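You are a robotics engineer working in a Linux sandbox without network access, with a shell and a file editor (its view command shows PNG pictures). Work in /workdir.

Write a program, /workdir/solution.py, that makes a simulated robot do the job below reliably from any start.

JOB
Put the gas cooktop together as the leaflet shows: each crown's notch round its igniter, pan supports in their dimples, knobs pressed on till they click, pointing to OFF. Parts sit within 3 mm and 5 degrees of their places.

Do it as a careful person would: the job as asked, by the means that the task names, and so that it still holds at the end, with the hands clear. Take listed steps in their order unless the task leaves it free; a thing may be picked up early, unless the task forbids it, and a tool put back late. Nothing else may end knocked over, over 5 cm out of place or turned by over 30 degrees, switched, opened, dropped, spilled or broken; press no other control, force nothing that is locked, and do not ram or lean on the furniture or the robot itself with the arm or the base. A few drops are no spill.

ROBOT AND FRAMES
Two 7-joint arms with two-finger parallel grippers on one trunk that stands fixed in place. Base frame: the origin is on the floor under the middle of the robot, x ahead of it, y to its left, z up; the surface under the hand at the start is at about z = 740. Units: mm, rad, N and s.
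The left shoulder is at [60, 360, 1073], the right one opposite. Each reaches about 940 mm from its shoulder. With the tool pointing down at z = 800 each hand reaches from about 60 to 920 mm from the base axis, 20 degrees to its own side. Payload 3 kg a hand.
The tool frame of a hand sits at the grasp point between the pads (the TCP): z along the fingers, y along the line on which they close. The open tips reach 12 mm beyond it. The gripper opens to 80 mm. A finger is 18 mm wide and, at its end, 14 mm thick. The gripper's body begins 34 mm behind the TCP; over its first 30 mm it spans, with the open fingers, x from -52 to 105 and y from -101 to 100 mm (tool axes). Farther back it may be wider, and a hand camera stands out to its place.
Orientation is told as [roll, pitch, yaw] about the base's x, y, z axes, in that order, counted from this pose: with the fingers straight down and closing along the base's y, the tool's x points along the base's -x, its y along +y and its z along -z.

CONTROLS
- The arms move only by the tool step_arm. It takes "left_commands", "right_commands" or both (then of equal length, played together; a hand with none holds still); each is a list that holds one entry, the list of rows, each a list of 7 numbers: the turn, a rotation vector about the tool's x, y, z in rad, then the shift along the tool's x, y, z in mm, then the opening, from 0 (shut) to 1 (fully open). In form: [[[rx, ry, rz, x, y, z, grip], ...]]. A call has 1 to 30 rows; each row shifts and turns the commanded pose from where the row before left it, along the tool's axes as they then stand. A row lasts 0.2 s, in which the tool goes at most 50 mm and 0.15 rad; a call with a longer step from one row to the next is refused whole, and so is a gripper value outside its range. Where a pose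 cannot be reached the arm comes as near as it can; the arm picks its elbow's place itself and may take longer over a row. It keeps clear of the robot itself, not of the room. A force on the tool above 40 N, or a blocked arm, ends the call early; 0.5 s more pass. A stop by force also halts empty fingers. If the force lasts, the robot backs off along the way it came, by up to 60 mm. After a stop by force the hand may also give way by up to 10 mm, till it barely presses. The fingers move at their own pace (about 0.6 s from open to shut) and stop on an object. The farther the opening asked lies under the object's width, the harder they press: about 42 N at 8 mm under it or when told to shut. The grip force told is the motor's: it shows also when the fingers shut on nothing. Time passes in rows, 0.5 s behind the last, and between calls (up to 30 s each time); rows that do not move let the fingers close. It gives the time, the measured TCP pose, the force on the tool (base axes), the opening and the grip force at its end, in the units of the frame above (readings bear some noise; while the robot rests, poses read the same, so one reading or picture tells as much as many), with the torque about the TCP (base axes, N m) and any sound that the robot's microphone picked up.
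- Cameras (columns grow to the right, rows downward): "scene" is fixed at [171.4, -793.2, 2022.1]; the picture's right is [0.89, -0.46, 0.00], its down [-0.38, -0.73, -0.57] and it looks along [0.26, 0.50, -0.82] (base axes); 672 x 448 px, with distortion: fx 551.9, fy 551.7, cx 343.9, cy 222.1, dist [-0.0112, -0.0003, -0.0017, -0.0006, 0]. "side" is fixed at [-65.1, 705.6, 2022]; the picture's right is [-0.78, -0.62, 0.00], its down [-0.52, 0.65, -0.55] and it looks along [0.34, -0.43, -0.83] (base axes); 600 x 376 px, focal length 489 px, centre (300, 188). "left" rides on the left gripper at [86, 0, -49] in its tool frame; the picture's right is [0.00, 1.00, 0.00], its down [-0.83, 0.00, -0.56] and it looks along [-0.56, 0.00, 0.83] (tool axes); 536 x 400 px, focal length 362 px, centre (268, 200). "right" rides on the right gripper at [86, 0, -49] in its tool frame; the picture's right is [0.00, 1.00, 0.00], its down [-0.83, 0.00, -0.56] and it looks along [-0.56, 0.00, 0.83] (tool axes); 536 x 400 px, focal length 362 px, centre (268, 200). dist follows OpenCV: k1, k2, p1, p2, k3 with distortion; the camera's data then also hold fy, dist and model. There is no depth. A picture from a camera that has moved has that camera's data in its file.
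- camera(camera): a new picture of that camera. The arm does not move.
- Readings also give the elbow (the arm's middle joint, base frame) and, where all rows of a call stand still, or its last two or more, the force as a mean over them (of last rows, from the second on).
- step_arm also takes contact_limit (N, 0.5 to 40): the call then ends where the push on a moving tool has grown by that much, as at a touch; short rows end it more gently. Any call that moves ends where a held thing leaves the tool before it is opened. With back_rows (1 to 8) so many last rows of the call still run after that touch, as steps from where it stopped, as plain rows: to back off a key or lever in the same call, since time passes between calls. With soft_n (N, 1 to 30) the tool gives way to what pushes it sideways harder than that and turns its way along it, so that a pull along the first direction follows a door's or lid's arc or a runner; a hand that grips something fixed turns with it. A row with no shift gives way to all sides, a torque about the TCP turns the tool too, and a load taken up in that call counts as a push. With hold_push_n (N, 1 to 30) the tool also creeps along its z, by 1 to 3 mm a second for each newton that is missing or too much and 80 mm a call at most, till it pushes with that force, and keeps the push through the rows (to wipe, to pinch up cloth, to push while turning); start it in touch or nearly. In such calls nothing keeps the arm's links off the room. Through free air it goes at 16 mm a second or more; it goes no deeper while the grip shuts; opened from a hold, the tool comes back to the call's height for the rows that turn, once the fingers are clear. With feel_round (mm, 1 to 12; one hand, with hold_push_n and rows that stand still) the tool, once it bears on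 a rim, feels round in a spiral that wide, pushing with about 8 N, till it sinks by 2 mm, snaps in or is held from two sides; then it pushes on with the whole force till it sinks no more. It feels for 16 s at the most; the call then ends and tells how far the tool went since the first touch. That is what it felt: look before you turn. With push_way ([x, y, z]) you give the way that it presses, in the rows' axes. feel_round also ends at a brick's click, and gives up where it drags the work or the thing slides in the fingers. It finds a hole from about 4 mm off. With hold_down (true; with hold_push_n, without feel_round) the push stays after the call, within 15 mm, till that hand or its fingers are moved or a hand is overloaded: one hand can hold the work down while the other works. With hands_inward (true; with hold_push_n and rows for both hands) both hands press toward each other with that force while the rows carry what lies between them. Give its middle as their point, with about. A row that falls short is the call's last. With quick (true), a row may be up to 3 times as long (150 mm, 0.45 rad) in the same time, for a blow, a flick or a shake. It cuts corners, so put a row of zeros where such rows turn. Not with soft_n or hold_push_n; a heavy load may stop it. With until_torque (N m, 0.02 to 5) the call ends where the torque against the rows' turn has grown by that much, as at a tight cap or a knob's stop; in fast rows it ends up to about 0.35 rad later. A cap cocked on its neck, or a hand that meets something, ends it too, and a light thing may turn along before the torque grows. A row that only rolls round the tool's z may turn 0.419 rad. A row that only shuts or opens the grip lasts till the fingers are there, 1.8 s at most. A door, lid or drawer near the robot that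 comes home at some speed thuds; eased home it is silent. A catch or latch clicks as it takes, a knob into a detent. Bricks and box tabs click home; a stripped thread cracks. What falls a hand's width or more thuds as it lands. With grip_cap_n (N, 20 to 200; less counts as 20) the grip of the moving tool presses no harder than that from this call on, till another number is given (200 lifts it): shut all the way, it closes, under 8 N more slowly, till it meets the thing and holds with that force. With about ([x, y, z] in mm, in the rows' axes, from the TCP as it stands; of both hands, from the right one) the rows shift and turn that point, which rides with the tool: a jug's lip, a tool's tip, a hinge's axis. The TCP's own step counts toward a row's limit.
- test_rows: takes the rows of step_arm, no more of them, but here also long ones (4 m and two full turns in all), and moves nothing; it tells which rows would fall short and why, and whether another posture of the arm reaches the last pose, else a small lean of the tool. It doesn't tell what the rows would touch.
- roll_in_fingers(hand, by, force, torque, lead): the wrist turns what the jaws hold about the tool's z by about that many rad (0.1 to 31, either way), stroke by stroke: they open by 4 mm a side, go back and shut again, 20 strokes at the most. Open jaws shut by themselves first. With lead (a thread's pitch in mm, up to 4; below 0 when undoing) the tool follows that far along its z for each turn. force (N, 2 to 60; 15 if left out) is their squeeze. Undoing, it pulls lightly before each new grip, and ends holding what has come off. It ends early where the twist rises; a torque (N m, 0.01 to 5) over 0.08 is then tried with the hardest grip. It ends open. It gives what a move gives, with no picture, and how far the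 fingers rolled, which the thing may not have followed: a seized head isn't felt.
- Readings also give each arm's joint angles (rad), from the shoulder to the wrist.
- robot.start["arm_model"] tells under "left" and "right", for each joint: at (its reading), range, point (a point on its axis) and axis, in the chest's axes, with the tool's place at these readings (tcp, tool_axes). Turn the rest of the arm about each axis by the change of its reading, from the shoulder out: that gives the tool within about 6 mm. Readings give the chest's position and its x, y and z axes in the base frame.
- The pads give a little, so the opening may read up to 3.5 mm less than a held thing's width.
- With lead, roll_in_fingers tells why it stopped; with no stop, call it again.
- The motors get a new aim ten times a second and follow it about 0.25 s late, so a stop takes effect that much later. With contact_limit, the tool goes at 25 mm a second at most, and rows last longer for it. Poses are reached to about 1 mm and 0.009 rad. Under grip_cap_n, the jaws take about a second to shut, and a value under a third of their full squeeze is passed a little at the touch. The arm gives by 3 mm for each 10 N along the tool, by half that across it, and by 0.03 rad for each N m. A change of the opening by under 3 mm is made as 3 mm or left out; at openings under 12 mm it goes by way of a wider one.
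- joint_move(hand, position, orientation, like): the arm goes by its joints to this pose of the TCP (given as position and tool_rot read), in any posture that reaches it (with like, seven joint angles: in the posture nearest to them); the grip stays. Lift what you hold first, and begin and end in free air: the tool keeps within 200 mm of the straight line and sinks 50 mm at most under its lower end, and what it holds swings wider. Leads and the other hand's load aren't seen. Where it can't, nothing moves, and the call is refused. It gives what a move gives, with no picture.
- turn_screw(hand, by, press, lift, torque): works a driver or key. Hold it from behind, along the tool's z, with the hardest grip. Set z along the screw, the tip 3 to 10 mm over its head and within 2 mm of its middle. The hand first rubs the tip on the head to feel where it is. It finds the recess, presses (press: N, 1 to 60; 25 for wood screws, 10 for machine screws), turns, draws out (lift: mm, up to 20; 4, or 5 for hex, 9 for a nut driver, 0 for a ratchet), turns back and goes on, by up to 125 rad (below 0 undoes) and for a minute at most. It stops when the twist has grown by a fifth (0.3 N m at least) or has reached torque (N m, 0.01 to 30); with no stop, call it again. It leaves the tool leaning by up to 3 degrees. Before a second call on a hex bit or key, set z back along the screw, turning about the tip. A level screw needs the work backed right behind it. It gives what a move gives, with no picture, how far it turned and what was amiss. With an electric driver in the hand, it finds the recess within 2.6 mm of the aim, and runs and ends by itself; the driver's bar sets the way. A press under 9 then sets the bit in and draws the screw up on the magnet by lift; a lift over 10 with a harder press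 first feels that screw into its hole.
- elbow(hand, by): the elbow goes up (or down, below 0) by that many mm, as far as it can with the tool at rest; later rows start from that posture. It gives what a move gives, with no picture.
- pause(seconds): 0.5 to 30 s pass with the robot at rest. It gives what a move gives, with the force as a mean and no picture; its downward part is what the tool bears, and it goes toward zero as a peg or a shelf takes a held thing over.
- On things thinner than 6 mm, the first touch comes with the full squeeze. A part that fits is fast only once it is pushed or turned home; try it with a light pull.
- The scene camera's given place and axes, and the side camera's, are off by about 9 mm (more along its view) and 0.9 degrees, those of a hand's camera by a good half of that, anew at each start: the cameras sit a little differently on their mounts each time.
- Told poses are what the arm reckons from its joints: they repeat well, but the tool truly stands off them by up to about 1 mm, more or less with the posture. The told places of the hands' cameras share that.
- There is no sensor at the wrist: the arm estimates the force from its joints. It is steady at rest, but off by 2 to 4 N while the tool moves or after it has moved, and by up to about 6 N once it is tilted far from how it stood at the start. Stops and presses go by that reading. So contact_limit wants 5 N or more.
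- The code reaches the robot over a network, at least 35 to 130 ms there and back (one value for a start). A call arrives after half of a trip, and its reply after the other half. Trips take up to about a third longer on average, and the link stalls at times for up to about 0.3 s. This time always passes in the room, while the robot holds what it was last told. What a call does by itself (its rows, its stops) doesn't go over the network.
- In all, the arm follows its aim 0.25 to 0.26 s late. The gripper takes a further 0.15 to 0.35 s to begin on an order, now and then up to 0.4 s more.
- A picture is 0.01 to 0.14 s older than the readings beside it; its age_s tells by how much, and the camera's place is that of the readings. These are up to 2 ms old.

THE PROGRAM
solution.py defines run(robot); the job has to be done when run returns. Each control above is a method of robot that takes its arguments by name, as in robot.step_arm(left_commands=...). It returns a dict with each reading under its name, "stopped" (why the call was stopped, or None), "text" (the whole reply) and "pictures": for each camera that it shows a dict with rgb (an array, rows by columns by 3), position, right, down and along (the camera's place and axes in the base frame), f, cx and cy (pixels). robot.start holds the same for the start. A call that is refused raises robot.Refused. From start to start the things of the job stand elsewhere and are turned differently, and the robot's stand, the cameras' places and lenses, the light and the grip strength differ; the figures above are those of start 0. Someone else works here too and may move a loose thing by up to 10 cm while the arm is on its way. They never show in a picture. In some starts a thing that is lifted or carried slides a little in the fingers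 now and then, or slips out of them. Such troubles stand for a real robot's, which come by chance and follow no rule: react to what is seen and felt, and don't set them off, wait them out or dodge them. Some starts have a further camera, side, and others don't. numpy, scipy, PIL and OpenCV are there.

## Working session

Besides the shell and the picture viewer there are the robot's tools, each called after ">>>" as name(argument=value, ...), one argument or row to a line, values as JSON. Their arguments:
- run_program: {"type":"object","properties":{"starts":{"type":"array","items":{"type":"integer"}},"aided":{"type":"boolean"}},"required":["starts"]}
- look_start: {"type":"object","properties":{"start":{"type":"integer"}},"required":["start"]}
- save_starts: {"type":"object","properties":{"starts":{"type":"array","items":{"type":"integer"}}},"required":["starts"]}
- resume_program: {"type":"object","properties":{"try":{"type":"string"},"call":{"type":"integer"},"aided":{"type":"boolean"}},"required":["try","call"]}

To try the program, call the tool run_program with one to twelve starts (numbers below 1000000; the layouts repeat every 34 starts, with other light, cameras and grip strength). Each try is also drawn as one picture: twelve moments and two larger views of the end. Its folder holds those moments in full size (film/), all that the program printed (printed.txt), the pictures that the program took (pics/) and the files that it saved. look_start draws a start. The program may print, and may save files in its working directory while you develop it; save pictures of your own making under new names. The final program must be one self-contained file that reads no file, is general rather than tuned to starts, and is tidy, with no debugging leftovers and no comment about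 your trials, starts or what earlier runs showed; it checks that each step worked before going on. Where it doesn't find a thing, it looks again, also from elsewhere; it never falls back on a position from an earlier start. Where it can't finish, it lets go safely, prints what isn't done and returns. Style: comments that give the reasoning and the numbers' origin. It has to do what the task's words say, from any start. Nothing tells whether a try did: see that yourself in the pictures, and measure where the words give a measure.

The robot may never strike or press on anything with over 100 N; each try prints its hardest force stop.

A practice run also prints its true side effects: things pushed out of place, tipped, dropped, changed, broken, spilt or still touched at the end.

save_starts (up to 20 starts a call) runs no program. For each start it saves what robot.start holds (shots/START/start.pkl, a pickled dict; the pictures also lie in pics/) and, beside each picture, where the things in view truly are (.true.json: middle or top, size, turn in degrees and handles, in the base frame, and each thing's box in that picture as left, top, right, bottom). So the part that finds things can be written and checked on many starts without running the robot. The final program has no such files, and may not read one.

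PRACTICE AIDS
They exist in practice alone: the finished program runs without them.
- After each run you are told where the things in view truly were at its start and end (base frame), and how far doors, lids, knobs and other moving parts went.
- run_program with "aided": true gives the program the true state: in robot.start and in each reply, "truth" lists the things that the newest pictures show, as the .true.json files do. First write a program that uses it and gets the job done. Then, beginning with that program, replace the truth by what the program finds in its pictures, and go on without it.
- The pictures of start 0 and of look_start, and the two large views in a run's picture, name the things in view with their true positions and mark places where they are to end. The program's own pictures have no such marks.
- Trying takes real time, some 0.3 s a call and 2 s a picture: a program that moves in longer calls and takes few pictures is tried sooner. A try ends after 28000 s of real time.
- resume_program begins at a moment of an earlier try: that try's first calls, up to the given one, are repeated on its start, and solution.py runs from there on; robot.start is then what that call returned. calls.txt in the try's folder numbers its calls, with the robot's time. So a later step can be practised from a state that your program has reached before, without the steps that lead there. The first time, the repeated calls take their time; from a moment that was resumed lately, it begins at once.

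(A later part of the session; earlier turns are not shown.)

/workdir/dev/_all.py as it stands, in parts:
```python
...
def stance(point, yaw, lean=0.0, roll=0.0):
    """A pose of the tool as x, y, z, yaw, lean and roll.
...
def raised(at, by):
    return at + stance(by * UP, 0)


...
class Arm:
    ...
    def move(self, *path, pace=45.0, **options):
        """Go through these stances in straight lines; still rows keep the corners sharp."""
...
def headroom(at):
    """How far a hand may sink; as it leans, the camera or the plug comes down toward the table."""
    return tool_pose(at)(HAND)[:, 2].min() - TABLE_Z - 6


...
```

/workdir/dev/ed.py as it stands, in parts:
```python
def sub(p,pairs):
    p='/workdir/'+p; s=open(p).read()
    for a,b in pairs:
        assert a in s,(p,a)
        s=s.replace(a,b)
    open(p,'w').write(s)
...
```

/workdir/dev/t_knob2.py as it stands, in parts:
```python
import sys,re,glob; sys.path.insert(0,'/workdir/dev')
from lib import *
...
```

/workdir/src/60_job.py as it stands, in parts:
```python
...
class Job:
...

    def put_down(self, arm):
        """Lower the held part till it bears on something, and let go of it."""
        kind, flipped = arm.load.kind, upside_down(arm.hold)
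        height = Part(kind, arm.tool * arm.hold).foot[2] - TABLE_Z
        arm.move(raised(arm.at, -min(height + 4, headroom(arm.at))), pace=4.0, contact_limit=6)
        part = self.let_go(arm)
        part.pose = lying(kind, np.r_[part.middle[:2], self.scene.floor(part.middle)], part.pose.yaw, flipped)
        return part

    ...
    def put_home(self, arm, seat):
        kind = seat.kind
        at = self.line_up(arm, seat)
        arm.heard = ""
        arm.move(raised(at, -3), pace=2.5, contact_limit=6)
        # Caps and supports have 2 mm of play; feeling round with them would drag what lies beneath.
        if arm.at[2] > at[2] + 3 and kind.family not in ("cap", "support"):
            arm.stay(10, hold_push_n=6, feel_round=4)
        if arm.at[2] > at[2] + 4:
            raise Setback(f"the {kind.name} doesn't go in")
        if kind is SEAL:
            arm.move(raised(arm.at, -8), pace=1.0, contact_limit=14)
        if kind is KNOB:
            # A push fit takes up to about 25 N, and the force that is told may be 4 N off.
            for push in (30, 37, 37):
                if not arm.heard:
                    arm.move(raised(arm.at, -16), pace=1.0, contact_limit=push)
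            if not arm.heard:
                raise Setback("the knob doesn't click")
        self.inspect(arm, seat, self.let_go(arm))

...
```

```bash
cd /workdir && cat src/10_shapes.py src/55_scene.py
```

```text
# ---------------------------------------------------------------------------- shapes

# How a piece's outline shows: the mix of R, G and B that rises on the way out of it.
# Grey metal may be lighter or darker than what is behind it, so any change counts there.
DARK, LIGHT, BRASS, RED, PAPER, ANY = range(6)
EDGE_MIX = np.array([[1 / 3, 1 / 3, 1 / 3], [-1 / 3, -1 / 3, -1 / 3], [-0.3, 0, 1], [-1, 1, 0],
                     [1, 0, -1], [0, 0, 0]])


@dataclass
class Piece:
    """A convex piece of a thing.

    Solid pieces (face 0) merge into one silhouette.  The others are flat marks, which show
    from above (face 1) or from below (face -1).
    """
    points: np.ndarray
    edge: int
    face: int = 0


def lathe(profile, at=(0, 0), sides=48):
    """Points of a body of revolution with these (radius, height) rims."""
    angles = np.arange(sides) * 2 * np.pi / sides
    return np.array([[at[0] + r * np.cos(a), at[1] + r * np.sin(a), z]
                     for r, z in profile for a in angles])


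def box(xs, ys, zs):
    return np.array(list(product(xs, ys, zs)), float)


def bar(*spans):
    """Corners of a box whose edges are bevelled by 1 mm."""
    return np.vstack([box(*[np.add(span, (0, 0) if axis == face else (1, -1))
                            for axis, span in enumerate(spans)]) for face in range(3)])


def quarters(points):
    return [points @ turn(k * np.pi / 2 * UP).T for k in range(4)]


# The cooktop's frame lies on the plate in the middle of the small burner, with x away from
# the robot and y toward the large burner.  The igniters stand on the -x side of their cups
# and the OFF dots on the +x side of their spindles.
BURNERS = {"large": (0.0, 195.0), "small": (0.0, 0.0)}
DISC_RADIUS = {"large": 50.8, "small": 41.8}
SPINDLES = [(55.0, -143.0), (-55.0, -143.0)]
SPINDLE_HEIGHT = 24.4
CUP_HEIGHT = 12.0
FOOT_SPAN = 86.0                # dimples, and the supports' feet, lie this far out in x and y
SLAB = ((-163.0, 163.0), (-208.0, 318.0), (-50.0, -1.0))
# The slab is fixed to the table, which stands in a corner of the room with a carton at its back.
TABLE = ((-220.0, 630.0), (-595.0, 705.0))
CARTON = ((390.0, 630.0), (370.0, 650.0), (-50.0, 52.0))
WALLS = (670.0, 770.0)
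FLAME = np.array([[8.2, 0, 0], [-3, 5, 0], [-8.2, 2.5, 0], [-8.2, -2.5, 0], [-3, -5, 0]])

DISCS = [Piece(lathe([(DISC_RADIUS[size], 0)], at), DARK, 1) for size, at in BURNERS.items()]
COOKTOP = DISCS + [Piece(box((-144.6, 144.6), (-189.6, 299.6), (0,)), ANY, 1)]
for spindle in SPINDLES:
    COOKTOP += [Piece(lathe([(2.9, 0)], np.add(spindle, (25, 0)), 16), DARK, 1),
                Piece(FLAME + (spindle[0], spindle[1] - 28, 0), DARK, 1),
                Piece(lathe([(3, 0), (3, SPINDLE_HEIGHT - 1.2), (1.9, SPINDLE_HEIGHT)], spindle, 16),
                      BRASS)]

# The leaflet is an A3 board that leans back on a prop; its frame lies in the middle of its
# lower edge, with x toward the prop.
LEAFLET_TOP = np.array([152.0, 0.0, 264.0])
LEAFLET_BASE = ((0.0, 197.0), (-212.0, 212.0), (0.0, 3.0))
LEAFLET_PROP = ((140.0, 197.0), (-140.0, 140.0), (0.0, 200.0))
LEAFLET = [Piece(np.array([k * LEAFLET_TOP + (0, y, 0) for k in (0, 1) for y in (-210, 210)]), PAPER)]


@dataclass(eq=False)
class Kind:
    """A kind of loose part.  A crown's notch and a knob's pointer lie on its +x side."""
    name: str
    family: str
    radius: float
    height: float
    top_radius: float
    rim_height: float           # of the middle of the side that the pads bear on
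    grip_width: float
    grip_height: float          # of the TCP over the underside, with the tool upright
    seat_height: float          # of the underside over the plate, when the part is home
    shape: list
    mark: np.ndarray = None     # three sides of the notch or the pointer, on the top

    @property
    def middle(self):
        return self.rim_height * UP

    @cached_property
    def corners(self):
        return np.vstack([piece.points for piece in self.shape])

    def resting(self, axes, point):
        """The pose with these axes whose middle is over the point, and its lowest corner level with it."""
        return Pose(point - axes @ self.middle * (1, 1, 0) - (self.corners @ axes[2]).min() * UP, axes)

    @property
    def marked_shape(self):
        if self.mark is None:
            return self.shape
        return self.shape + [Piece(self.mark, LIGHT if self.family == "knob" else ANY, 1)]


def crown(size, radius, notch_radius, notch_angle):
    # A ring on a neck that goes into the cup; the cap's spigot goes into the recess on top.
    top = radius - 1
    notch = [r * heading(side * notch_angle) + 22 * UP
             for r, side in ((top, 1), (notch_radius, 1), (notch_radius, -1), (top, -1))]
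    return Kind(size + " crown", "crown", radius, 22.0, top, 15.0, 2 * radius - 1, 20.5, 3.0,
                [Piece(lathe([(radius, 8.5), (radius, 21), (top, 22)]), ANY),
                 Piece(lathe([(14, 0), (14, 8.5)]), ANY),
                 Piece(lathe([(16.2, 22)]), ANY, 1),
                 Piece(lathe([(9, 17)]), ANY, 1),
                 Piece(lathe([(12.6, 0)]), ANY, -1),
                 Piece(lathe([(8.8, 0)]), ANY, -1)], np.array(notch))


def cap(size, radius):
    # A slightly domed disc on a spigot.
    return Kind(size + " cap", "cap", radius, 10.0, radius, 7.5, 2 * radius - 1, 15.5, 20.0,
                [Piece(lathe([(radius, 5), (radius, 10), (radius - 3, 11)]), DARK),
                 Piece(lathe([(14, 0), (14, 5)]), DARK)])


CROWNS = {"large": crown("large", 35.0, 26.0, 0.24), "small": crown("small", 26.0, 19.6, 0.32)}
CAPS = {"large": cap("large", 36.0), "small": cap("small", 27.0)}
# A rubber ring whose top has a bevelled edge and whose hole is countersunk underneath.
SEAL = Kind("spindle seal", "seal", 11.9, 9.0, 11.4, 4.5, 22.0, 14.0, 0.0,
            [Piece(lathe([(11.9, 0.2), (11.9, 8), (10.9, 9)]), RED),
             Piece(lathe([(3.4, 9)], sides=24), DARK, 1),
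             Piece(lathe([(3.4, 1.2)], sides=24), DARK, -1)])
KNOB = Kind("knob", "knob", 19.0, 26.0, 16.4, 14.0, 33.5, 23.0, 2.0,
            [Piece(lathe([(17, 4), (17, 24.8), (15.8, 26)]), DARK),
             Piece(lathe([(18.9, 0), (18.9, 3.2), (17, 4.5)]), DARK)],
            np.array([[15.6, 1.8, 26.5], [2, 1.8, 26.5], [2, -1.8, 26.5], [15.6, -1.8, 26.5]]))
# A square frame on four feet; from the middle of each side a post carries a bar that points
# inward and bears the pan.
SUPPORT = Kind("pan support", "support", 128.0, 44.0, 86.0, 39.0, 4.7, 46.5, 0.0,
               [Piece(points, DARK) for one in (bar((83, 89), (-89, 89), (14.6, 22)),
                                                bar((28.4, 87), (-2.5, 2.5), (34.4, 44)),
                                                bar((83.5, 88.5), (-2.5, 2.5), (19, 44)),
                                                lathe([(3, 0), (4.4, 1.5), (4.4, 15.5)], (86, 86), 12))
                for points in quarters(one)])
ROUND_KINDS = [*CROWNS.values(), *CAPS.values(), SEAL, KNOB]


# ---------------------------------------------------------------------------- what is where

@dataclass(eq=False)
class Seat:
    """A place on the cooktop, and the part that has been seen to sit in it."""
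    name: str
    kind: Kind
    place: tuple
    below: "Seat" = None        # has to be filled first
    part: Part = None

    def pose(self, cooktop):
        yaw = np.pi if self.kind.family == "crown" else 0.0
        return cooktop * Pose.level(*self.place, self.kind.seat_height, yaw)


def seats_in_order():
    """The steps of the leaflet."""
    crowns = [Seat(f"{size} crown", CROWNS[size], at) for size, at in BURNERS.items()]
    caps = [Seat(f"{size} cap", CAPS[size], seat.place, seat) for size, seat in zip(BURNERS, crowns)]
    supports = [Seat(f"pan support over the {size} burner", SUPPORT, seat.place, seat)
                for size, seat in zip(BURNERS, caps)]
    seals = [Seat(f"{which} seal", SEAL, at) for which, at in zip(("far", "near"), SPINDLES)]
    knobs = [Seat(f"{which} knob", KNOB, seat.place, seat) for which, seat in zip(("far", "near"), seals)]
    return crowns + caps + supports + seals + knobs


def bodies_of(parts):
    return [part.pose(piece.points) for part in parts for piece in part.kind.shape if not piece.face]


def clash(one, other):
    """Whether two sightings can't both be true.

    A small part may lie inside a support's frame, and a fallen one may lean on another.
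    """
    distance = np.linalg.norm(one.middle[:2] - other.middle[:2])
    may_overlap = SUPPORT in (one.kind, other.kind) or not (one.upright and other.upright)
    if one.kind is not other.kind and may_overlap:
        return False
    return distance < (60 if one.kind is SUPPORT else 0.8 * (one.kind.radius + other.kind.radius))


@dataclass
class Scene:
    cooktop: Pose
    leaflet: Pose = None
    seats: list = field(default_factory=seats_in_order)
    loose: list = field(default_factory=list)

    def known(self, kind):
        return [part for part in self.loose if part.kind is kind]

    def empty_seats(self, kind):
        return [seat for seat in self.seats if seat.kind is kind and not seat.part]

    def lacks(self, kind):
        return len(self.known(kind)) < len(self.empty_seats(kind))

    @property
    def seated(self):
        return [seat.part for seat in self.seats if seat.part]

    def without(self, part):
        return replace(self, loose=[other for other in self.loose if other is not part],
                       seats=[replace(seat, part=None) if seat.part is part else seat for seat in self.seats])

    def fittings(self):
        """What stands up from the plate: cups, igniters, dimples and spindles."""
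        bodies = [lathe([(3, 0), (3, SPINDLE_HEIGHT)], at) for at in SPINDLES]
        dimples = quarters(lathe([(10.5, 0), (9, 4)], (FOOT_SPAN, FOOT_SPAN)))
        for size, (x, y) in BURNERS.items():
            radius = CROWNS[size].radius
            bodies += [lathe([(radius / 2 + 5, z) for z in (0, CUP_HEIGHT)], (x, y)),
                       lathe([(3, 0), (3, 23)], (x - radius + 4, y))]
            bodies += [points + (x, y, 0) for points in dimples]
        return [self.cooktop(points) for points in bodies]

    def leaflet_bodies(self):
        if self.leaflet is None:
            # Till it is found, all of the table behind the cooktop counts as taken by it.
            return [self.cooktop(box((180, TABLE[0][1]), (-250, 400), (-50, LEAFLET_TOP[2] - 50)))]
        depth, _, height = LEAFLET_TOP
        steps = [box((k * depth - 3, depth + 3), (-212, 212), (0, (k + 0.025) * height + 3))
                 for k in np.arange(0, 1, 0.025)]
        return [self.leaflet(body) for body in (*steps, box(*LEAFLET_BASE), box(*LEAFLET_PROP))]

    def bodies(self, leaflet=True):
        room = [box((-900, 900), (-1200, 1200), (TABLE_Z - PLATE_Z,)), box(*SLAB[:2], (0,)), box(*CARTON),
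                box((WALLS[0], 900), (-1200, 1200), (900,)), box((-900, 900), (WALLS[1], 1200), (900,))]
        return ([self.cooktop(body) for body in room] + self.fittings() + bodies_of(self.loose + self.seated)
                + (self.leaflet_bodies() if leaflet else []))

    def relief_round(self, kind, point):
        """All but a part at this point and what it stands on, which the fingers have to come near."""
        floor = self.floor(point)
        return Relief([body for body in self.bodies() if body[:, 2].max() > floor + 1 and (
            np.ptp(body[:, :2], axis=0).max() > 80
            or np.linalg.norm((body.mean(axis=0) - point)[:2]) > min(kind.radius, 40))])

    def within(self, spans, points, inset):
        local, (low, high) = self.cooktop.inverse()(points)[..., :2], np.transpose(spans)
        return bool(((low + inset < local) & (local < high - inset)).all())

    def on_table(self, points, inset=0.0):
        return self.within(TABLE, points, inset)

    def on_slab(self, point, beyond=0.0):
        return self.within(SLAB[:2], point, -beyond)

    def floor(self, point):
        return PLATE_Z if self.on_slab(point) else TABLE_Z

    def lifted_clear(self, arm, at):
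        """The stance, raised if need be so that the empty hand is well clear of everything."""
        shortfall = Relief(self.bodies()).shortfall(arm_points(arm, at, FULL_OPENING), MARGINS[-1])
        return raised(at, max(shortfall, 0))

    def screens(self):
        """What hides the table from the cameras."""
        return [self.cooktop(box(*SLAB))] + ([self.leaflet(LEAFLET[0].points)] if self.leaflet else [])

    def sightings(self, view, kind, point, reach):
        """Parts of a kind that the view shows upright on the table, round this point."""
        found = find_upright(view, kind, np.r_[point[:2], TABLE_Z], reach, self.screens())
        found = [part for part in found if self.on_table(part.middle) and not self.on_slab(part.middle)]
        return self.with_marks(view, found)

    def strays(self, views, kind, point, reach, lift=0.0):
        """Parts of a kind that lie any way up round this point, that high over the table or the plate."""
        def free(spot):
            return self.on_table(spot) and not any(
                np.linalg.norm((spot - part.middle)[:2]) < min(0.6 * part.kind.radius, 20)
                for part in self.loose + self.seated
                if part.kind is kind or not lift and (part.kind is SUPPORT) == (kind is SUPPORT))

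        # A support may reach from the table far over the slab, which then doesn't hide it.
        wide = kind is SUPPORT
        found = find_fallen(views, kind, np.r_[point[:2], TABLE_Z + lift], reach, self.screens()[wide:],
                            lambda spot: free(spot) and (wide or not self.on_slab(spot)))
        found += find_fallen(views, kind, np.r_[point[:2], PLATE_Z + lift], reach, self.screens()[1:],
                             lambda spot: free(spot) and self.on_slab(spot))
        return self.with_marks(views[-1], [part for part in found if free(part.middle)])

    @staticmethod
    def with_marks(view, parts):
        for part in parts:
            if part.kind.mark is not None and part.upright:
                part.pose, _ = find_mark(view, part.kind, part.pose)
        return parts

    def take_in(self, found):
        """Add the best sightings to the loose parts, up to the number that the seats call for."""
        for part in sorted(found, key=lambda part: -part.match):
            if self.lacks(part.kind) and not any(clash(part, other) for other in self.loose):
                self.loose.append(part)


# ---------------------------------------------------------------------------- choosing grips

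# Leans end where the camera or the plug would touch the table.
LEANS = np.radians([0, 8, -8, 16, -16, 23, -24, -32, -40, -45])
BAR_GRIP = 39.0     # from a support's middle: as near to it as the pads fit on a bar
DETOUR = 12.0       # the cost of setting a part down and taking it anew


@dataclass
class Grip:
    cost: float
    arm: Arm
    at: np.ndarray
    direct: bool                # the part can go to its seat in this grip


def gaping(kind):
    """The opening with which the fingers go round a part."""
    return min(kind.grip_width + 16, FULL_OPENING)


def grip_stances(arm, part, lean, roll, step):
    kind, axis = part.kind, part.pose.R[:, 2]
    if kind is SUPPORT and not part.upright:
        # A propped support is taken like a level one, by a hand that is tilted along with it.
        level = Pose.level(*part.pose.p, part.pose.yaw)
        for at in grip_stances(arm, Part(kind, level), lean, roll, step):
            yield arm.unwound(stance_of(part.pose * level.inverse() * tool_pose(at), 0.0))
        return
    if kind is SUPPORT:
        spots = [(part.pose(kind.middle + BAR_GRIP * heading(turned)), part.pose.yaw + turned + about)
                 for turned in np.arange(4) * np.pi / 2 for about in (0, np.pi)]
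    else:
        # The jaws have to close across the part's axis.
        first = part.pose.yaw if part.upright else np.arctan2(axis[1], axis[0])
        spots = [(part.middle, yaw) for yaw in first + np.radians(np.arange(0, 360, step))
                 if abs(axis @ heading(yaw + np.pi / 2)) < 0.18]
    # A slanting hand keeps the middle of its pads over the spot, and its lowest corner at the
    # height that it has upright.  That corner may come down further beside a tall part.
    depth = kind.rim_height + 12.5 - kind.grip_height if axis[2] > 0.8 else 9.0
    tips = box((-9, 9), (-gaping(kind) / 2 - 15, gaping(kind) / 2 + 15), (12.5,))
    slanted, floor = tool_pose(stance((0, 0, 0), 0, lean, roll)), part.foot[2]
    for spot, yaw in spots:
        tip_height = np.clip(spot[2] - depth, floor + 1.5, floor + 2.5 if roll else np.inf)
        x, y, _ = spot - turn(yaw * UP) @ slanted((0, 0, 3.5))
        yield arm.unwound(stance((x, y, tip_height - slanted(tips)[:, 2].min()), yaw, lean, roll))


def squared(kind, hold):
    """A hold after the pads have drawn the part into their middle and squared it to themselves."""
    axis = hold.R[:, 2]
    axes = turn(np.cross(axis, axis * (1, 0, 1))) @ hold.R
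    return Pose(hold(kind.middle) * (1, 0, 1) - axes @ kind.middle, axes)


def righting_lean(hold):
    """The lean of the hand at which a part that is held like this stands upright."""
    return np.arctan2(-hold.R[0, 2], -hold.R[2, 2])


def upside_down(hold):
    return abs(righting_lean(hold)) > np.radians(145)


def slant(hold):
    """The lean of the hand at which the part is level, with the nearer of its faces down."""
    return wrap(righting_lean(hold) - np.pi * upside_down(hold))


def flop(hold):
    """By how much the part is still tilted when the hand leans as far as it can to level it."""
    return slant(hold) - np.clip(slant(hold), LEANS.min(), LEANS.max())


def lying(kind, spot, yaw, flipped):
    return kind.resting(turn(yaw * UP) @ turn((np.pi * flipped, 0, 0)), spot)


def stance_holding(arm, hold, pose):
    """The stance that brings a part, held like this, to this pose."""
    return arm.unwound(stance_of(pose * hold.inverse(), 0.0))


def like_poses(kind, pose):
    """The poses in which a part of this kind sits just as well."""
    count = {"crown": 1, "knob": 1, "support": 4}.get(kind.family, 18)
    return [pose * Pose.level(0, 0, 0, k * 2 * np.pi / count) for k in range(count)]


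def best_setting(arm, kind, hold, poses, relief):
    """The cost, the pose and the stance of the easiest way to set a held part down."""
    stances = [stance_holding(arm, hold, pose) for pose in poses]
    stances = [raised(at, max(0.5 - headroom(at), 0)) for at in stances]
    costs = [stance_cost(arm, at, gaping(kind), relief) for at in stances]
    best = int(np.argmin(costs))
    return costs[best], poses[best], stances[best]


def in_sight(at, part, relief):
    """Whether nothing stands between the hand's camera and a round part."""
    sight = np.linspace(tool_pose(at)(CAMERA_IN_TOOL.p), part.middle, 40)
    return part.kind is SUPPORT or relief.clearance(sight) > 0


def grips(arms, part, seat, scene, slanting=True):
    """The ways to take a part, the best first.  A slanting grip serves only to fetch or right it."""
    kind = part.kind
    poses = like_poses(kind, seat.pose(scene.cooktop))
    relief, seat_relief = (scene.relief_round(kind, point) for point in (part.middle, poses[0].p))
    # With roll, the higher pad has to reach down to the part's side still.
    rolls = np.radians({"knob": (8, 16), "crown": (5, 9), "seal": (5,)}.get(kind.family, ()))
    rounds = [([(0.0, 0.0)], 10), (product(LEANS, [0.0]), 5), (product(LEANS, [*rolls, *-rolls]), 5)]
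    found, setting_cost = [], {}
    for slants, step in rounds[:3 if slanting else 1]:
        for (lean, roll), arm in product(slants, arms):
            for at in grip_stances(arm, part, lean, roll, step):
                hold = tool_pose(at).inverse() * part.pose
                # Let go at a tilt of under 50 degrees, a knob or seal drops onto its base.
                askew = abs(slant(hold) if upside_down(hold) else flop(hold))
                cost = 25 * askew + stance_cost(arm, at, gaping(kind), relief) if askew < 0.87 else np.inf
                if np.isinf(cost) or not in_sight(raised(at, 130), part, relief):
                    continue
                cost += 0 if in_sight(at, part, relief) else 3
                # An arm that is already there shouldn't change its mind for a trifle.
                cost += min(apart(raised(at, arm.at[2] - at[2]), arm.at) / 25, 2)
                setting = np.inf
                if (part.upright or kind is SUPPORT) and not lean and not roll:
                    if arm not in setting_cost or len(poses) < 5:
                        setting_cost[arm] = best_setting(arm, kind, hold, poses, seat_relief)[0]
                    setting = setting_cost[arm]
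                if kind.mark is not None and part.upright:
                    # On the far side the notch or pointer is out of the picture.
                    cost += 2 * (hold.R[0, 0] < 0)
                    if kind.family == "crown" and abs(hold.R[1, 0]) > 0.85:
                        # A pad near the notch grips less surely, and would meet the igniter.
                        cost, setting = cost + 4, np.inf
                found.append(Grip(cost + min(setting, DETOUR), arm, at, setting < DETOUR))
        if any(grip.cost < DETOUR + 11 for grip in found):
            break
    return sorted(found, key=lambda grip: grip.cost)


def staging_stance(arm, arms, seat, scene, shun=None):
    """Where to set the held part down on the table; best so that the next grip can seat it.

    shun: a point round which a hand will need room.
    """
    kind, hold, flipped = arm.load.kind, arm.hold, upside_down(arm.hold)
    hold = hold.moved((0, 0, 0, 0, -flop(hold), 0), Pose(hold(kind.middle), np.eye(3)))
    relief = Relief([body for body in scene.bodies() if body[:, 2].max() > TABLE_Z + 1])
    # A round part needs room for the fingers beside it.
    half = FOOT_SPAN + 3 if kind is SUPPORT else kind.radius + 15
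    footprint = skin((-half, half), (-half, half), (0, 0), 8)
    grid = Grid(*TABLE, 25.0)
    spots = scene.cooktop(np.dstack([grid.x, grid.y, np.full_like(grid.x, TABLE_Z - PLATE_Z)])).reshape(-1, 3)
    spots = [spot for spot in spots if shun is None or np.linalg.norm(spot - shun) > kind.radius + 140]
    target = seat.pose(scene.cooktop).p
    spots.sort(key=lambda spot: np.linalg.norm(spot - target) + 0.5 * np.linalg.norm(spot - arm.at[:3]))
    found = []
    for spot in spots:
        poses = [lying(kind, spot, yaw, flipped) for yaw in np.radians(np.arange(0, 360, 30))]
        poses = [pose for pose in poses
                 if scene.on_table(pose(footprint), 15) and relief.clearance(pose(footprint)) >= 10]
        cost, pose, at = best_setting(arm, kind, hold, poses, relief) if poses else (np.inf, None, None)
        if np.isfinite(cost):
            onward = grips(arms, Part(kind, pose), seat, scene, slanting=False)
            found.append((cost + (onward[0].cost if onward and (flipped or onward[0].direct) else 100), at))
            if len(found) == 60 or sum(cost < 100 for cost, _ in found) == 10:
                break
    return min(found, key=lambda entry: entry[0], default=(None, None))[1]


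def leaflet_grip(arms, scene, shift):
    """The arm and the stance that can pinch an end of the leaflet's board and slide it that far."""
    if not scene.leaflet:
        return None
    base = scene.leaflet(skin(*LEAFLET_BASE[:2], (2, 2), 10))
    in_the_way = Relief(bodies_of(scene.loose) + [scene.cooktop(box(*CARTON))])
    way = np.vstack([base + share * shift for share in np.linspace(0.3, 1, 15)])
    if not scene.on_table(way) or not in_the_way.clearance(way):
        return None
    relief = Relief(scene.bodies(leaflet=False))
    # Two thirds up the board, the push goes through the middle of the base.
    for arm, share in product(arms, (0.65, 0.57, 0.5)):
        # With the hand on its side the elbow swings out, by up to 400 mm.
        if arm.side == "left" and scene.cooktop.p[1] + WALLS[1] < arm.shoulder[1] + 400:
            continue
        at = stance(scene.leaflet(share * LEAFLET_TOP + (0, 196 * arm.outward, 0)), scene.leaflet.yaw,
                    np.arctan2(LEAFLET_TOP[2], LEAFLET_TOP[0]), -arm.outward * np.pi / 2)
        ways = [way for end in (at, at + stance(shift, 0)) for way in (end, backed_off(end, 60))]
        if all(arm.strain(way) < 0.9 and relief.clearance(arm_points(arm, way, FULL_OPENING)) >= 10
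               for way in ways):
            return arm, at
    return None
```

```bash
cd /workdir && cat src/50_room.py && cat dev/ed.py dev/ev.sh dev/trace.py
```

```text
# ---------------------------------------------------------------------------- keeping clear

# Clearances, from the least that the arm's landing error of 1 mm allows to an ample one.
MARGINS = (2.5, 5.0, 10.0, 17.5)


def skin(xs, ys, zs, spacing):
    """Points all over the faces of a box."""
    points = box(*[np.linspace(*span, int(abs(span[1] - span[0]) / spacing) + 2) for span in (xs, ys, zs)])
    on_face = np.isclose(points, points.min(axis=0)) | np.isclose(points, points.max(axis=0))
    return points[on_face.any(axis=1)]


# The hand in the tool frame: its body, which widens toward the flange, the plug on one side of
# it, the camera and its bracket on the other, and the last link with the handle that lies along the body.
HAND = np.vstack([skin((-22, 22), (-103, 103), (-34, -55), 7), skin((-32, 32), (-103, 103), (-55, -110), 14),
                  skin((-53, -22), (-17, 17), (-44, -82), 7), skin((72, 112), (-16, 16), (-46, -85), 7),
                  skin((22, 72), (-16, 16), (-58, -85), 9), skin((-38, 38), (-92, 92), (-108, -155), 19),
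                  lathe([(48, z) for z in range(-105, -300, -20)], sides=16)])
# The forearm in the wrist's frame: the motor on the hinge, the strut on its inward side, and the
# barrel.  Each is 8 mm oversize, since the elbow doesn't always stand upright.
FOREARM = np.vstack([lathe([(62, y) for y in np.linspace(-66, 138, 15)], sides=24)[:, (0, 2, 1)],
                     skin((-50, 50), (60, 130), (20, 170), 16),
                     lathe([(68, z) for z in range(170, 310, 20)], sides=24)])


@lru_cache
def hand_points(opening):
    inner = opening / 2
    finger = np.vstack([skin((-9, 9), (inner, inner + 15), (12.5, -5), 5),
                        skin((-11, 11), (inner + 8, inner + 21), (-5, -14), 6),
                        skin((-12, 12), (inner + 10, inner + 27), (-14, -34), 6)])
    return np.vstack([finger, finger * (1, -1, 1), HAND])


@lru_cache
def part_points(kind):
    if kind is SUPPORT:
        return np.vstack([skin(*zip(piece.points.min(axis=0), piece.points.max(axis=0)), 7)
                          for piece in kind.shape])
    return lathe(product(np.linspace(2, kind.radius, 6), (0, kind.height)), sides=24)


def arm_points(arm, at, opening, load=None):
    """Points of the hand, of what it holds (in the tool frame), and of the wrist and forearm."""
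    hand = hand_points(round(opening)) if load is None else np.vstack([hand_points(round(opening)), load])
    return np.vstack([tool_pose(at)(hand), arm.wrist(at)(FOREARM)])


class Relief:
    """The heights of what stands on the table, grown by each of the margins.

    A hand that is clear of these heights is also clear all the way straight up.
    """
    CELL = 2.5
    CORNER = np.array([-100.0, -1100.0])

    def __init__(self, bodies):
        heights = np.zeros((640, 960), np.float32)
        for body in sorted(bodies, key=lambda points: points[:, 2].max()):
            hull = cv2.convexHull(np.round((body[:, :2] - self.CORNER) / self.CELL)[:, ::-1].astype(np.int32))
            cv2.fillConvexPoly(heights, hull, float(body[:, 2].max()))
        self.grown = {}
        for margin in MARGINS:
            size = 2 * round(margin / self.CELL) + 1
            disc = cv2.getStructuringElement(cv2.MORPH_ELLIPSE, (size, size))
            self.grown[margin] = cv2.dilate(heights, disc) + 0.7 * margin

    def shortfall(self, points, margin):
        """How far the points have to be raised to keep the margin; below zero if they do."""
        cells = np.round((points[:, :2] - self.CORNER) / self.CELL).astype(int)
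        heights = self.grown[margin]
        return (heights[tuple(np.clip(cells, 0, np.subtract(heights.shape, 1)).T)] - points[:, 2]).max()

    def clearance(self, points):
        return max((margin for margin in MARGINS if self.shortfall(points, margin) <= 0), default=0.0)


def headroom(at):
    """How far a hand may sink; as it leans, the camera or the plug comes down toward the table."""
    return tool_pose(at)(HAND)[:, 2].min() - TABLE_Z - 6


def stance_cost(arm, at, opening, relief):
    """How awkward a stance is, counting the way straight down to it; infinite if it won't do."""
    strain = arm.strain(at)
    if strain > 1 or arm.strain(raised(at, 80)) > 1 or headroom(at) < 0 or arm.has_refused(at):
        return np.inf
    clearance = relief.clearance(arm_points(arm, at, opening))
    if not clearance:
        return np.inf
    across = max(0, -arm.outward * at[1]) / 300
    return (20 / clearance + 3 * strain ** 4 + 5 * abs(at[4]) + 30 * abs(at[5]) + across
            + 0.1 * abs(at[3] - arm.bearing(at)))


def routes(arm, goal, relief, lowest):
    """Ways to the goal, the best first: straight up, across on one level, straight down.

    The way across may draw back toward the robot at either end, to pass round the leaflet,
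    and the hand turns between those two points.
    """
    load = None if arm.load is None else arm.hold(part_points(arm.load.kind))
    opening = max(arm.grip, arm.opening)
    higher = []
    shifts = [(0, 0), (-70, 0), (-150, 0), (-250, 0), (0, 90 * arm.outward), (100, 0)]
    for first, last in sorted(product(shifts, repeat=2), key=lambda pair: np.abs(pair).sum()):
        flat = [arm.at, arm.at + stance((*first, 0), 0), goal + stance((*last, 0), 0), goal]
        flat = [np.r_[at[:2], lowest, at[3:]] for at in flat]
        rise = 0.0
        for at in (flat[0], *between(flat, 15.0, 0.12)):
            # Near its ends the way may be as tight as the ends are.
            away = min(apart(at, flat[0]), apart(at, flat[-1]))
            margin = MARGINS[int(min(away / 15, 3))]
            rise = max(rise, relief.shortfall(arm_points(arm, at, opening, load), margin))
        heights = np.repeat(np.maximum(lowest + rise, (arm.at[2], goal[2])), 2)
        path = [np.r_[at[:2], height, at[3:]] for at, height in zip(flat, heights)] + [goal]
        if max(arm.strain(at) for at in between(path, 40.0, 0.3)) <= max(1.03, arm.strain(arm.at)):
            if lowest + rise <= max(lowest + 25, min(arm.at[2], goal[2])):
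                yield path
            else:
                higher.append((4 * rise + np.abs((first, last)).sum(), path))
    yield from (path for _, path in sorted(higher, key=lambda entry: entry[0]))


def sub(p,pairs):
    p='/workdir/'+p; s=open(p).read()
    for a,b in pairs:
        assert a in s,(p,a)
        s=s.replace(a,b)
    open(p,'w').write(s)
def cut(p,start,end,new):
    p='/workdir/'+p; s=open(p).read(); i=s.index(start); j=s.index(end,i) if end else len(s)
    open(p,'w').write(s[:i]+new+s[j:])
#!/bin/bash
grep -n -E "INJECT|ROUND|SEATED|PRINT|SLID" /workdir/runs/$1*/trace.txt | sed 's/, /,/g; s/\.0\b//g; s/  */ /g; s/pan support over the/sup/; s/the commanded pose.*//' | awk '{k=$0; sub(/^[0-9]*: *[0-9]*/,"",k); if(k!=p)print; p=k}' | cut -c1-${2:-210}
# ---- development tracing (not part of the final program)
import pickle as _pk, time as _t, sys as _sys, traceback as _tb
_LOG=open('trace.txt','w'); _N=[0]; _T=[0.0]; _TRUTH=[None]
def _log(*a): print('%5.0f'%_T[0],*a,file=_LOG,flush=True)
def _r(x,n=1): return np.round(np.asarray(x,float),n).tolist()
def _pp(P): return '%s rpy%s'%(_r(P.p),_r(Rotation.from_matrix(P.R).as_euler('xyz',degrees=True)))
def _who():
    f=_sys._getframe(2)
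    while f and not (isinstance(f.f_locals.get('self'),Job) and f.f_code.co_name not in('find_way','travel','w','<genexpr>','<listcomp>')): f=f.f_back
    return f.f_code.co_name if f else '?'
class _Robot:
    def __init__(s,r): s.r=r; s.start=r.start; s.Refused=r.Refused; s.calls=0
    def step_arm(s,**k):
        r=s.r.step_arm(**k); s.calls+=1; _T[0]=r['time']; side='left' if 'left_commands' in k else 'right'
        o={a:b for a,b in k.items() if 'commands' not in a}
        _log(' #%d'%s.calls,_who(),side[0],len(k[side+'_commands'][0]),o or '',r[side+'_position'],_r(np.degrees(r[side+'_tool_rot'])),'f',r[side+'_force'],'w',r[side+'_gripper_width'],'e',_r(r[side+'_elbow'],0),r.get('heard',''),(r['stopped'] or '')[:130],*[l[:160] for l in r['text'].split('\n') if 'out of reach' in l])
        return r
    def elbow(s,**k):
        r=s.r.elbow(**k); s.calls+=1; _T[0]=r['time']; side=k['hand']
        _log(' #%d'%s.calls,'ELBOW',side[0],0,r[side+'_position'],_r(np.degrees(r[side+'_tool_rot'])),'f',r[side+'_force'],'w',r[side+'_gripper_width'],'e',_r(r[side+'_elbow'],0),'by %d'%k['by'],_r(r[side+'_joint angles']),(r['stopped'] or '')[:130])
        return r
    def test_rows(s,**k):
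        r=s.r.test_rows(**k); s.calls+=1
        if 'fall short' in r['text']: _log('  test_rows',r['text'][:300])
        return r
    def camera(s,**k):
        r=s.r.camera(**k); s.calls+=1; s.pic=r['pictures'][k['camera']]; _TRUTH[0]=r.get('truth'); return r
    def __getattr__(s,n): return getattr(s.r,n)
_look=Arm.look
def look(self):
    v=_look(self); _N[0]+=1; w=_who(); v.n=_N[0]
    _pk.dump(dict(pic=self.robot.pic,p=self.tool.p,w=self.opening,mount=self.mount,side=self.side,truth=_TRUTH[0],who=w,load=self.load and self.load.kind.name,hold=self.load and (self.hold.p,self.hold.R),
        ck=_JOB[0].scene and (_JOB[0].scene.cooktop.p,_JOB[0].scene.cooktop.yaw),seated=[(p.kind.name,p.pose.p,p.pose.R) for p in _JOB[0].scene.seated] if _JOB[0].scene else [],loose=[(p.kind.name,p.pose.p,p.pose.R) for p in _JOB[0].scene.loose] if _JOB[0].scene else []),open('v%03d.pkl'%_N[0],'wb'))
    _log(' LOOK v%03d'%_N[0],w); return v
Arm.look=look
_fit=fit_shape
def fit_shape(views,shape,pose,*a,**k):
    f=_fit(views,shape,pose,*a,**k); w=_sys._getframe(1).f_code.co_name
    if w=='<genexpr>': w='refit'
    if not w.startswith('find'): _log('    fit',w,'m%.2f n%d'%(f.match,f.count),'d',_pp(Pose(f.pose.p-pose.p,f.pose.R@pose.R.T)),'->',_r(f.pose.p),_r(np.degrees(f.pose.yaw)))
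    return f
def _wrap(name,after):
    fn=getattr(Job,name)
    def w(self,*a,**k):
        r=fn(self,*a,**k); after(self,r,*a); return r
    setattr(Job,name,w)
def _true(kind,p):
    c=[t for t in _TRUTH[0] or [] if kind.family in t['name'] and np.hypot(*(np.array(t['centre'][:2])-p[:2]))<30]
    return [(t['centre'],t['yaw'],t['tilt'],t['foot_top_z']) for t in c]
_wrap('calibrate',lambda s,r,arm,v:_log('CAL',arm.side,_r(arm.mount[:3]),_r(arm.mount[3:],4),_pp(s.scene.cooktop)))
_wrap('survey',lambda s,r:_log('SURVEY leaflet',s.scene.leaflet and _pp(s.scene.leaflet),*['\n      %s %s %.0f m%.2f'%(p.kind.name,_r(p.pose.p[:2],0),np.degrees(p.pose.yaw),p.match) for p in s.scene.loose]))
_wrap('take',lambda s,r,part,seat:_log('TOOK',seat.name,r.arm.side,'c%.1f'%r.cost,_r(r.at[:3]),_r(np.degrees(r.at[3:])),'direct' if r.direct else 'STAGE'))
_wrap('slide_leaflet',lambda s,r,shift:_log('SLID',_r(shift),_pp(s.scene.leaflet),[(t['centre'],t['yaw'],t['tilt']) for t in _TRUTH[0] or [] if t['name']=='leaflet']))
_wrap('check_hold',lambda s,r,arm,v:_log('    hold',_r(arm.hold.p),'part',_pp(v.tool*arm.hold),_true(arm.load.kind,v.tool.p)))
_wrap('inspect',lambda s,r,arm,seat,part:_log('SEATED',seat.name,_true(seat.kind,part.pose.p)))
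_wrap('look_round',lambda s,r,k,p:_log('ROUND',k.name,_r(p,0),[(_r(q.middle),_r(np.degrees(q.pose.tilt),0),_r(q.match,2)) for q in s.scene.loose if q.kind is k],[(t['centre'],t['tilt']) for t in _TRUTH[0] or [] if k.family in t['name']]))
_SEEN=set(); _JOB=[None]; _print=print
def run(robot):
    global print
    def print(*a,**k):
        if 'file' in k: return _print(*a,**k)
        _log('PRINT',*a); m=str(a[0]).replace('stopped in row','row').replace('the held thing left the tool','SLIP')
        if 'SLIP' in m: m=m.split(':')[0]+' SLIP'
        if m[-30:] not in _SEEN or 'SLIP' in m: _print(m[:700 if 'Error' in m else 110])
        _SEEN.add(m[-30:])
    t=_t.time(); R=_Robot(robot); _JOB[0]=Job(R)
    try: _JOB[0].run()
    except Exception: print(_tb.format_exc()[-700:])
    _print('time %.0f real %.0f cpu %.0f calls %d pics %d'%(_T[0],_t.time()-t,_t.process_time(),R.calls,_N[0]))
```

```bash
cd /workdir && cat > /tmp/e.py <<'EOF'
import sys; sys.path.insert(0,'/workdir/dev')
from ed import sub
sub('src/60_job.py',[
('''    def put_down(self, arm):
''','''    @staticmethod
    def touch_down(arm, lowest):
        """Go down till the held part bears on something, but no further than to this stance."""
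        # The last bit is slow: the fingertips end just over the ground, and a folded arm strikes hard.
        if not arm.move(raised(lowest, 6), pace=2.5, contact_limit=6):
            arm.move(lowest, pace=1.0, contact_limit=6)

    def put_down(self, arm):
'''),
('''        """Lower the held part till it bears on something, and let go of it."""
''','''        """Set the held part down where it is, and let go of it."""
'''),
('''        arm.move(raised(arm.at, -min(height + 4, headroom(arm.at))), pace=4.0, contact_limit=6)
''','''        self.touch_down(arm, raised(arm.at, -min(height + 3, headroom(arm.at))))
'''),
('''        arm.move(raised(at, -3), pace=2.5, contact_limit=6)
''','''        self.touch_down(arm, raised(at, -3))
'''),
('''            arm.move(raised(arm.at, -8), pace=1.0, contact_limit=14)
''','''            # The arm gives by 3 mm for each 10 N, so this presses it home with about 14 N.
            arm.move(raised(at, -4), pace=1.0, contact_limit=14)
'''),
('''        if arm.at[2] > at[2] + 3 and kind.family''','''        if arm.at[2] > at[2] + 3 and kind.family'''),
])
EOF
python /tmp/e.py && python dev/build.py dev/trace.py && grep -h "put_home" runs/037_start237/trace.txt | cut -c1-220 | tail -12
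```

```text
2076 lines
  181  #136 put_home l 9 {'contact_limit': 6} [404.9, 160.4, 826.2] [-0.2, 0.2, -40.0] f [0.6, -2.3, -2.9] w 71.6 e [168.0, 307.0, 1377.0]  stopped in row 8 (left hand): the force on the tool changed by as much as was as
  213  #158 put_home r 9 {'contact_limit': 6} [405.2, -34.9, 825.9] [0.0, 0.2, 50.1] f [0.7, 0.3, 0.8] w 53.2 e [192.0, -262.0, 1355.0]  stopped in row 8 (right hand): the force on the tool changed by as much as was aske
  281  #209 put_home l 10 {'contact_limit': 6} [443.5, 160.1, 836.8] [-0.1, 0.1, -0.3] f [0.7, -1.7, -3.1] w 4.8 e [175.0, 299.0, 1373.0]  stopped in row 9 (left hand): the force on the tool changed by as much as was ask
  310  #229 put_home r 10 {'contact_limit': 6} [444.5, -34.6, 836.4] [-0.2, 0.6, -0.3] f [2.5, -0.3, -2.9] w 4.8 e [212.0, -274.0, 1349.0]  stopped in row 9 (right hand): the force on the tool changed by as much as was a
  336  #249 put_home r 16 {'contact_limit': 6} [459.7, -177.7, 803.9] [0.1, -0.4, 79.8] f [0.8, 0.5, 1.4] w 22.4 e [224.0, -329.0, 1354.0]  stopped in row 15 (right hand): the force on the tool changed by as much as was 
  338  #250 put_home r 10 {'contact_limit': 14} [459.7, -177.7, 803.9] [0.1, -0.4, 79.8] f [0.5, 0.6, 1.6] w 22.4 e [224.0, -329.0, 1354.0]  stopped in row 6 (right hand): the force on the tool changed by as much as was 
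  383  #288 put_home r 16 {'contact_limit': 6} [350.4, -177.7, 804.5] [0.0, 0.0, 60.3] f [0.7, -0.2, 0.7] w 22.4 e [170.0, -319.0, 1378.0]  stopped in row 15 (right hand): the force on the tool passed its limit at 56 N (
  384  #289 put_home r 10 {'contact_limit': 14} [350.3, -177.8, 804.5] [0.0, 0.0, 60.3] f [0.5, -0.1, 0.3] w 22.4 e [170.0, -319.0, 1378.0]  stopped in row 4 (right hand): the force on the tool changed by as much as was 
  512  #358 put_home r 16 {'contact_limit': 6} [459.9, -178.1, 816.6] [-0.1, -0.2, -139.5] f [1.3, -0.1, 0.0] w 33.2 e [219.0, -344.0, 1358.0]  stopped in row 14 (right hand): the force on the tool changed by as much as 
  515  #359 put_home r 18 {'contact_limit': 30} [460.4, -177.6, 814.4] [0.0, -0.1, -139.3] f [1.6, -1.0, -0.3] w 33.2 e [221.0, -344.0, 1357.0] snap stopped in row 13 (right hand): the force on the tool changed by as muc
  583  #395 put_home r 16 {'contact_limit': 6} [349.9, -177.5, 816.5] [0.3, 0.1, 109.9] f [0.6, -0.2, -0.9] w 33.2 e [166.0, -345.0, 1381.0]  stopped in row 14 (right hand): the force on the tool changed by as much as wa
  585  #396 put_home r 18 {'contact_limit': 30} [350.1, -177.6, 814.2] [0.2, 0.3, 109.6] f [-0.6, -0.6, 1.7] w 33.2 e [171.0, -346.0, 1380.0] snap stopped in row 7 (right hand): the force on the tool changed by as much a
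```

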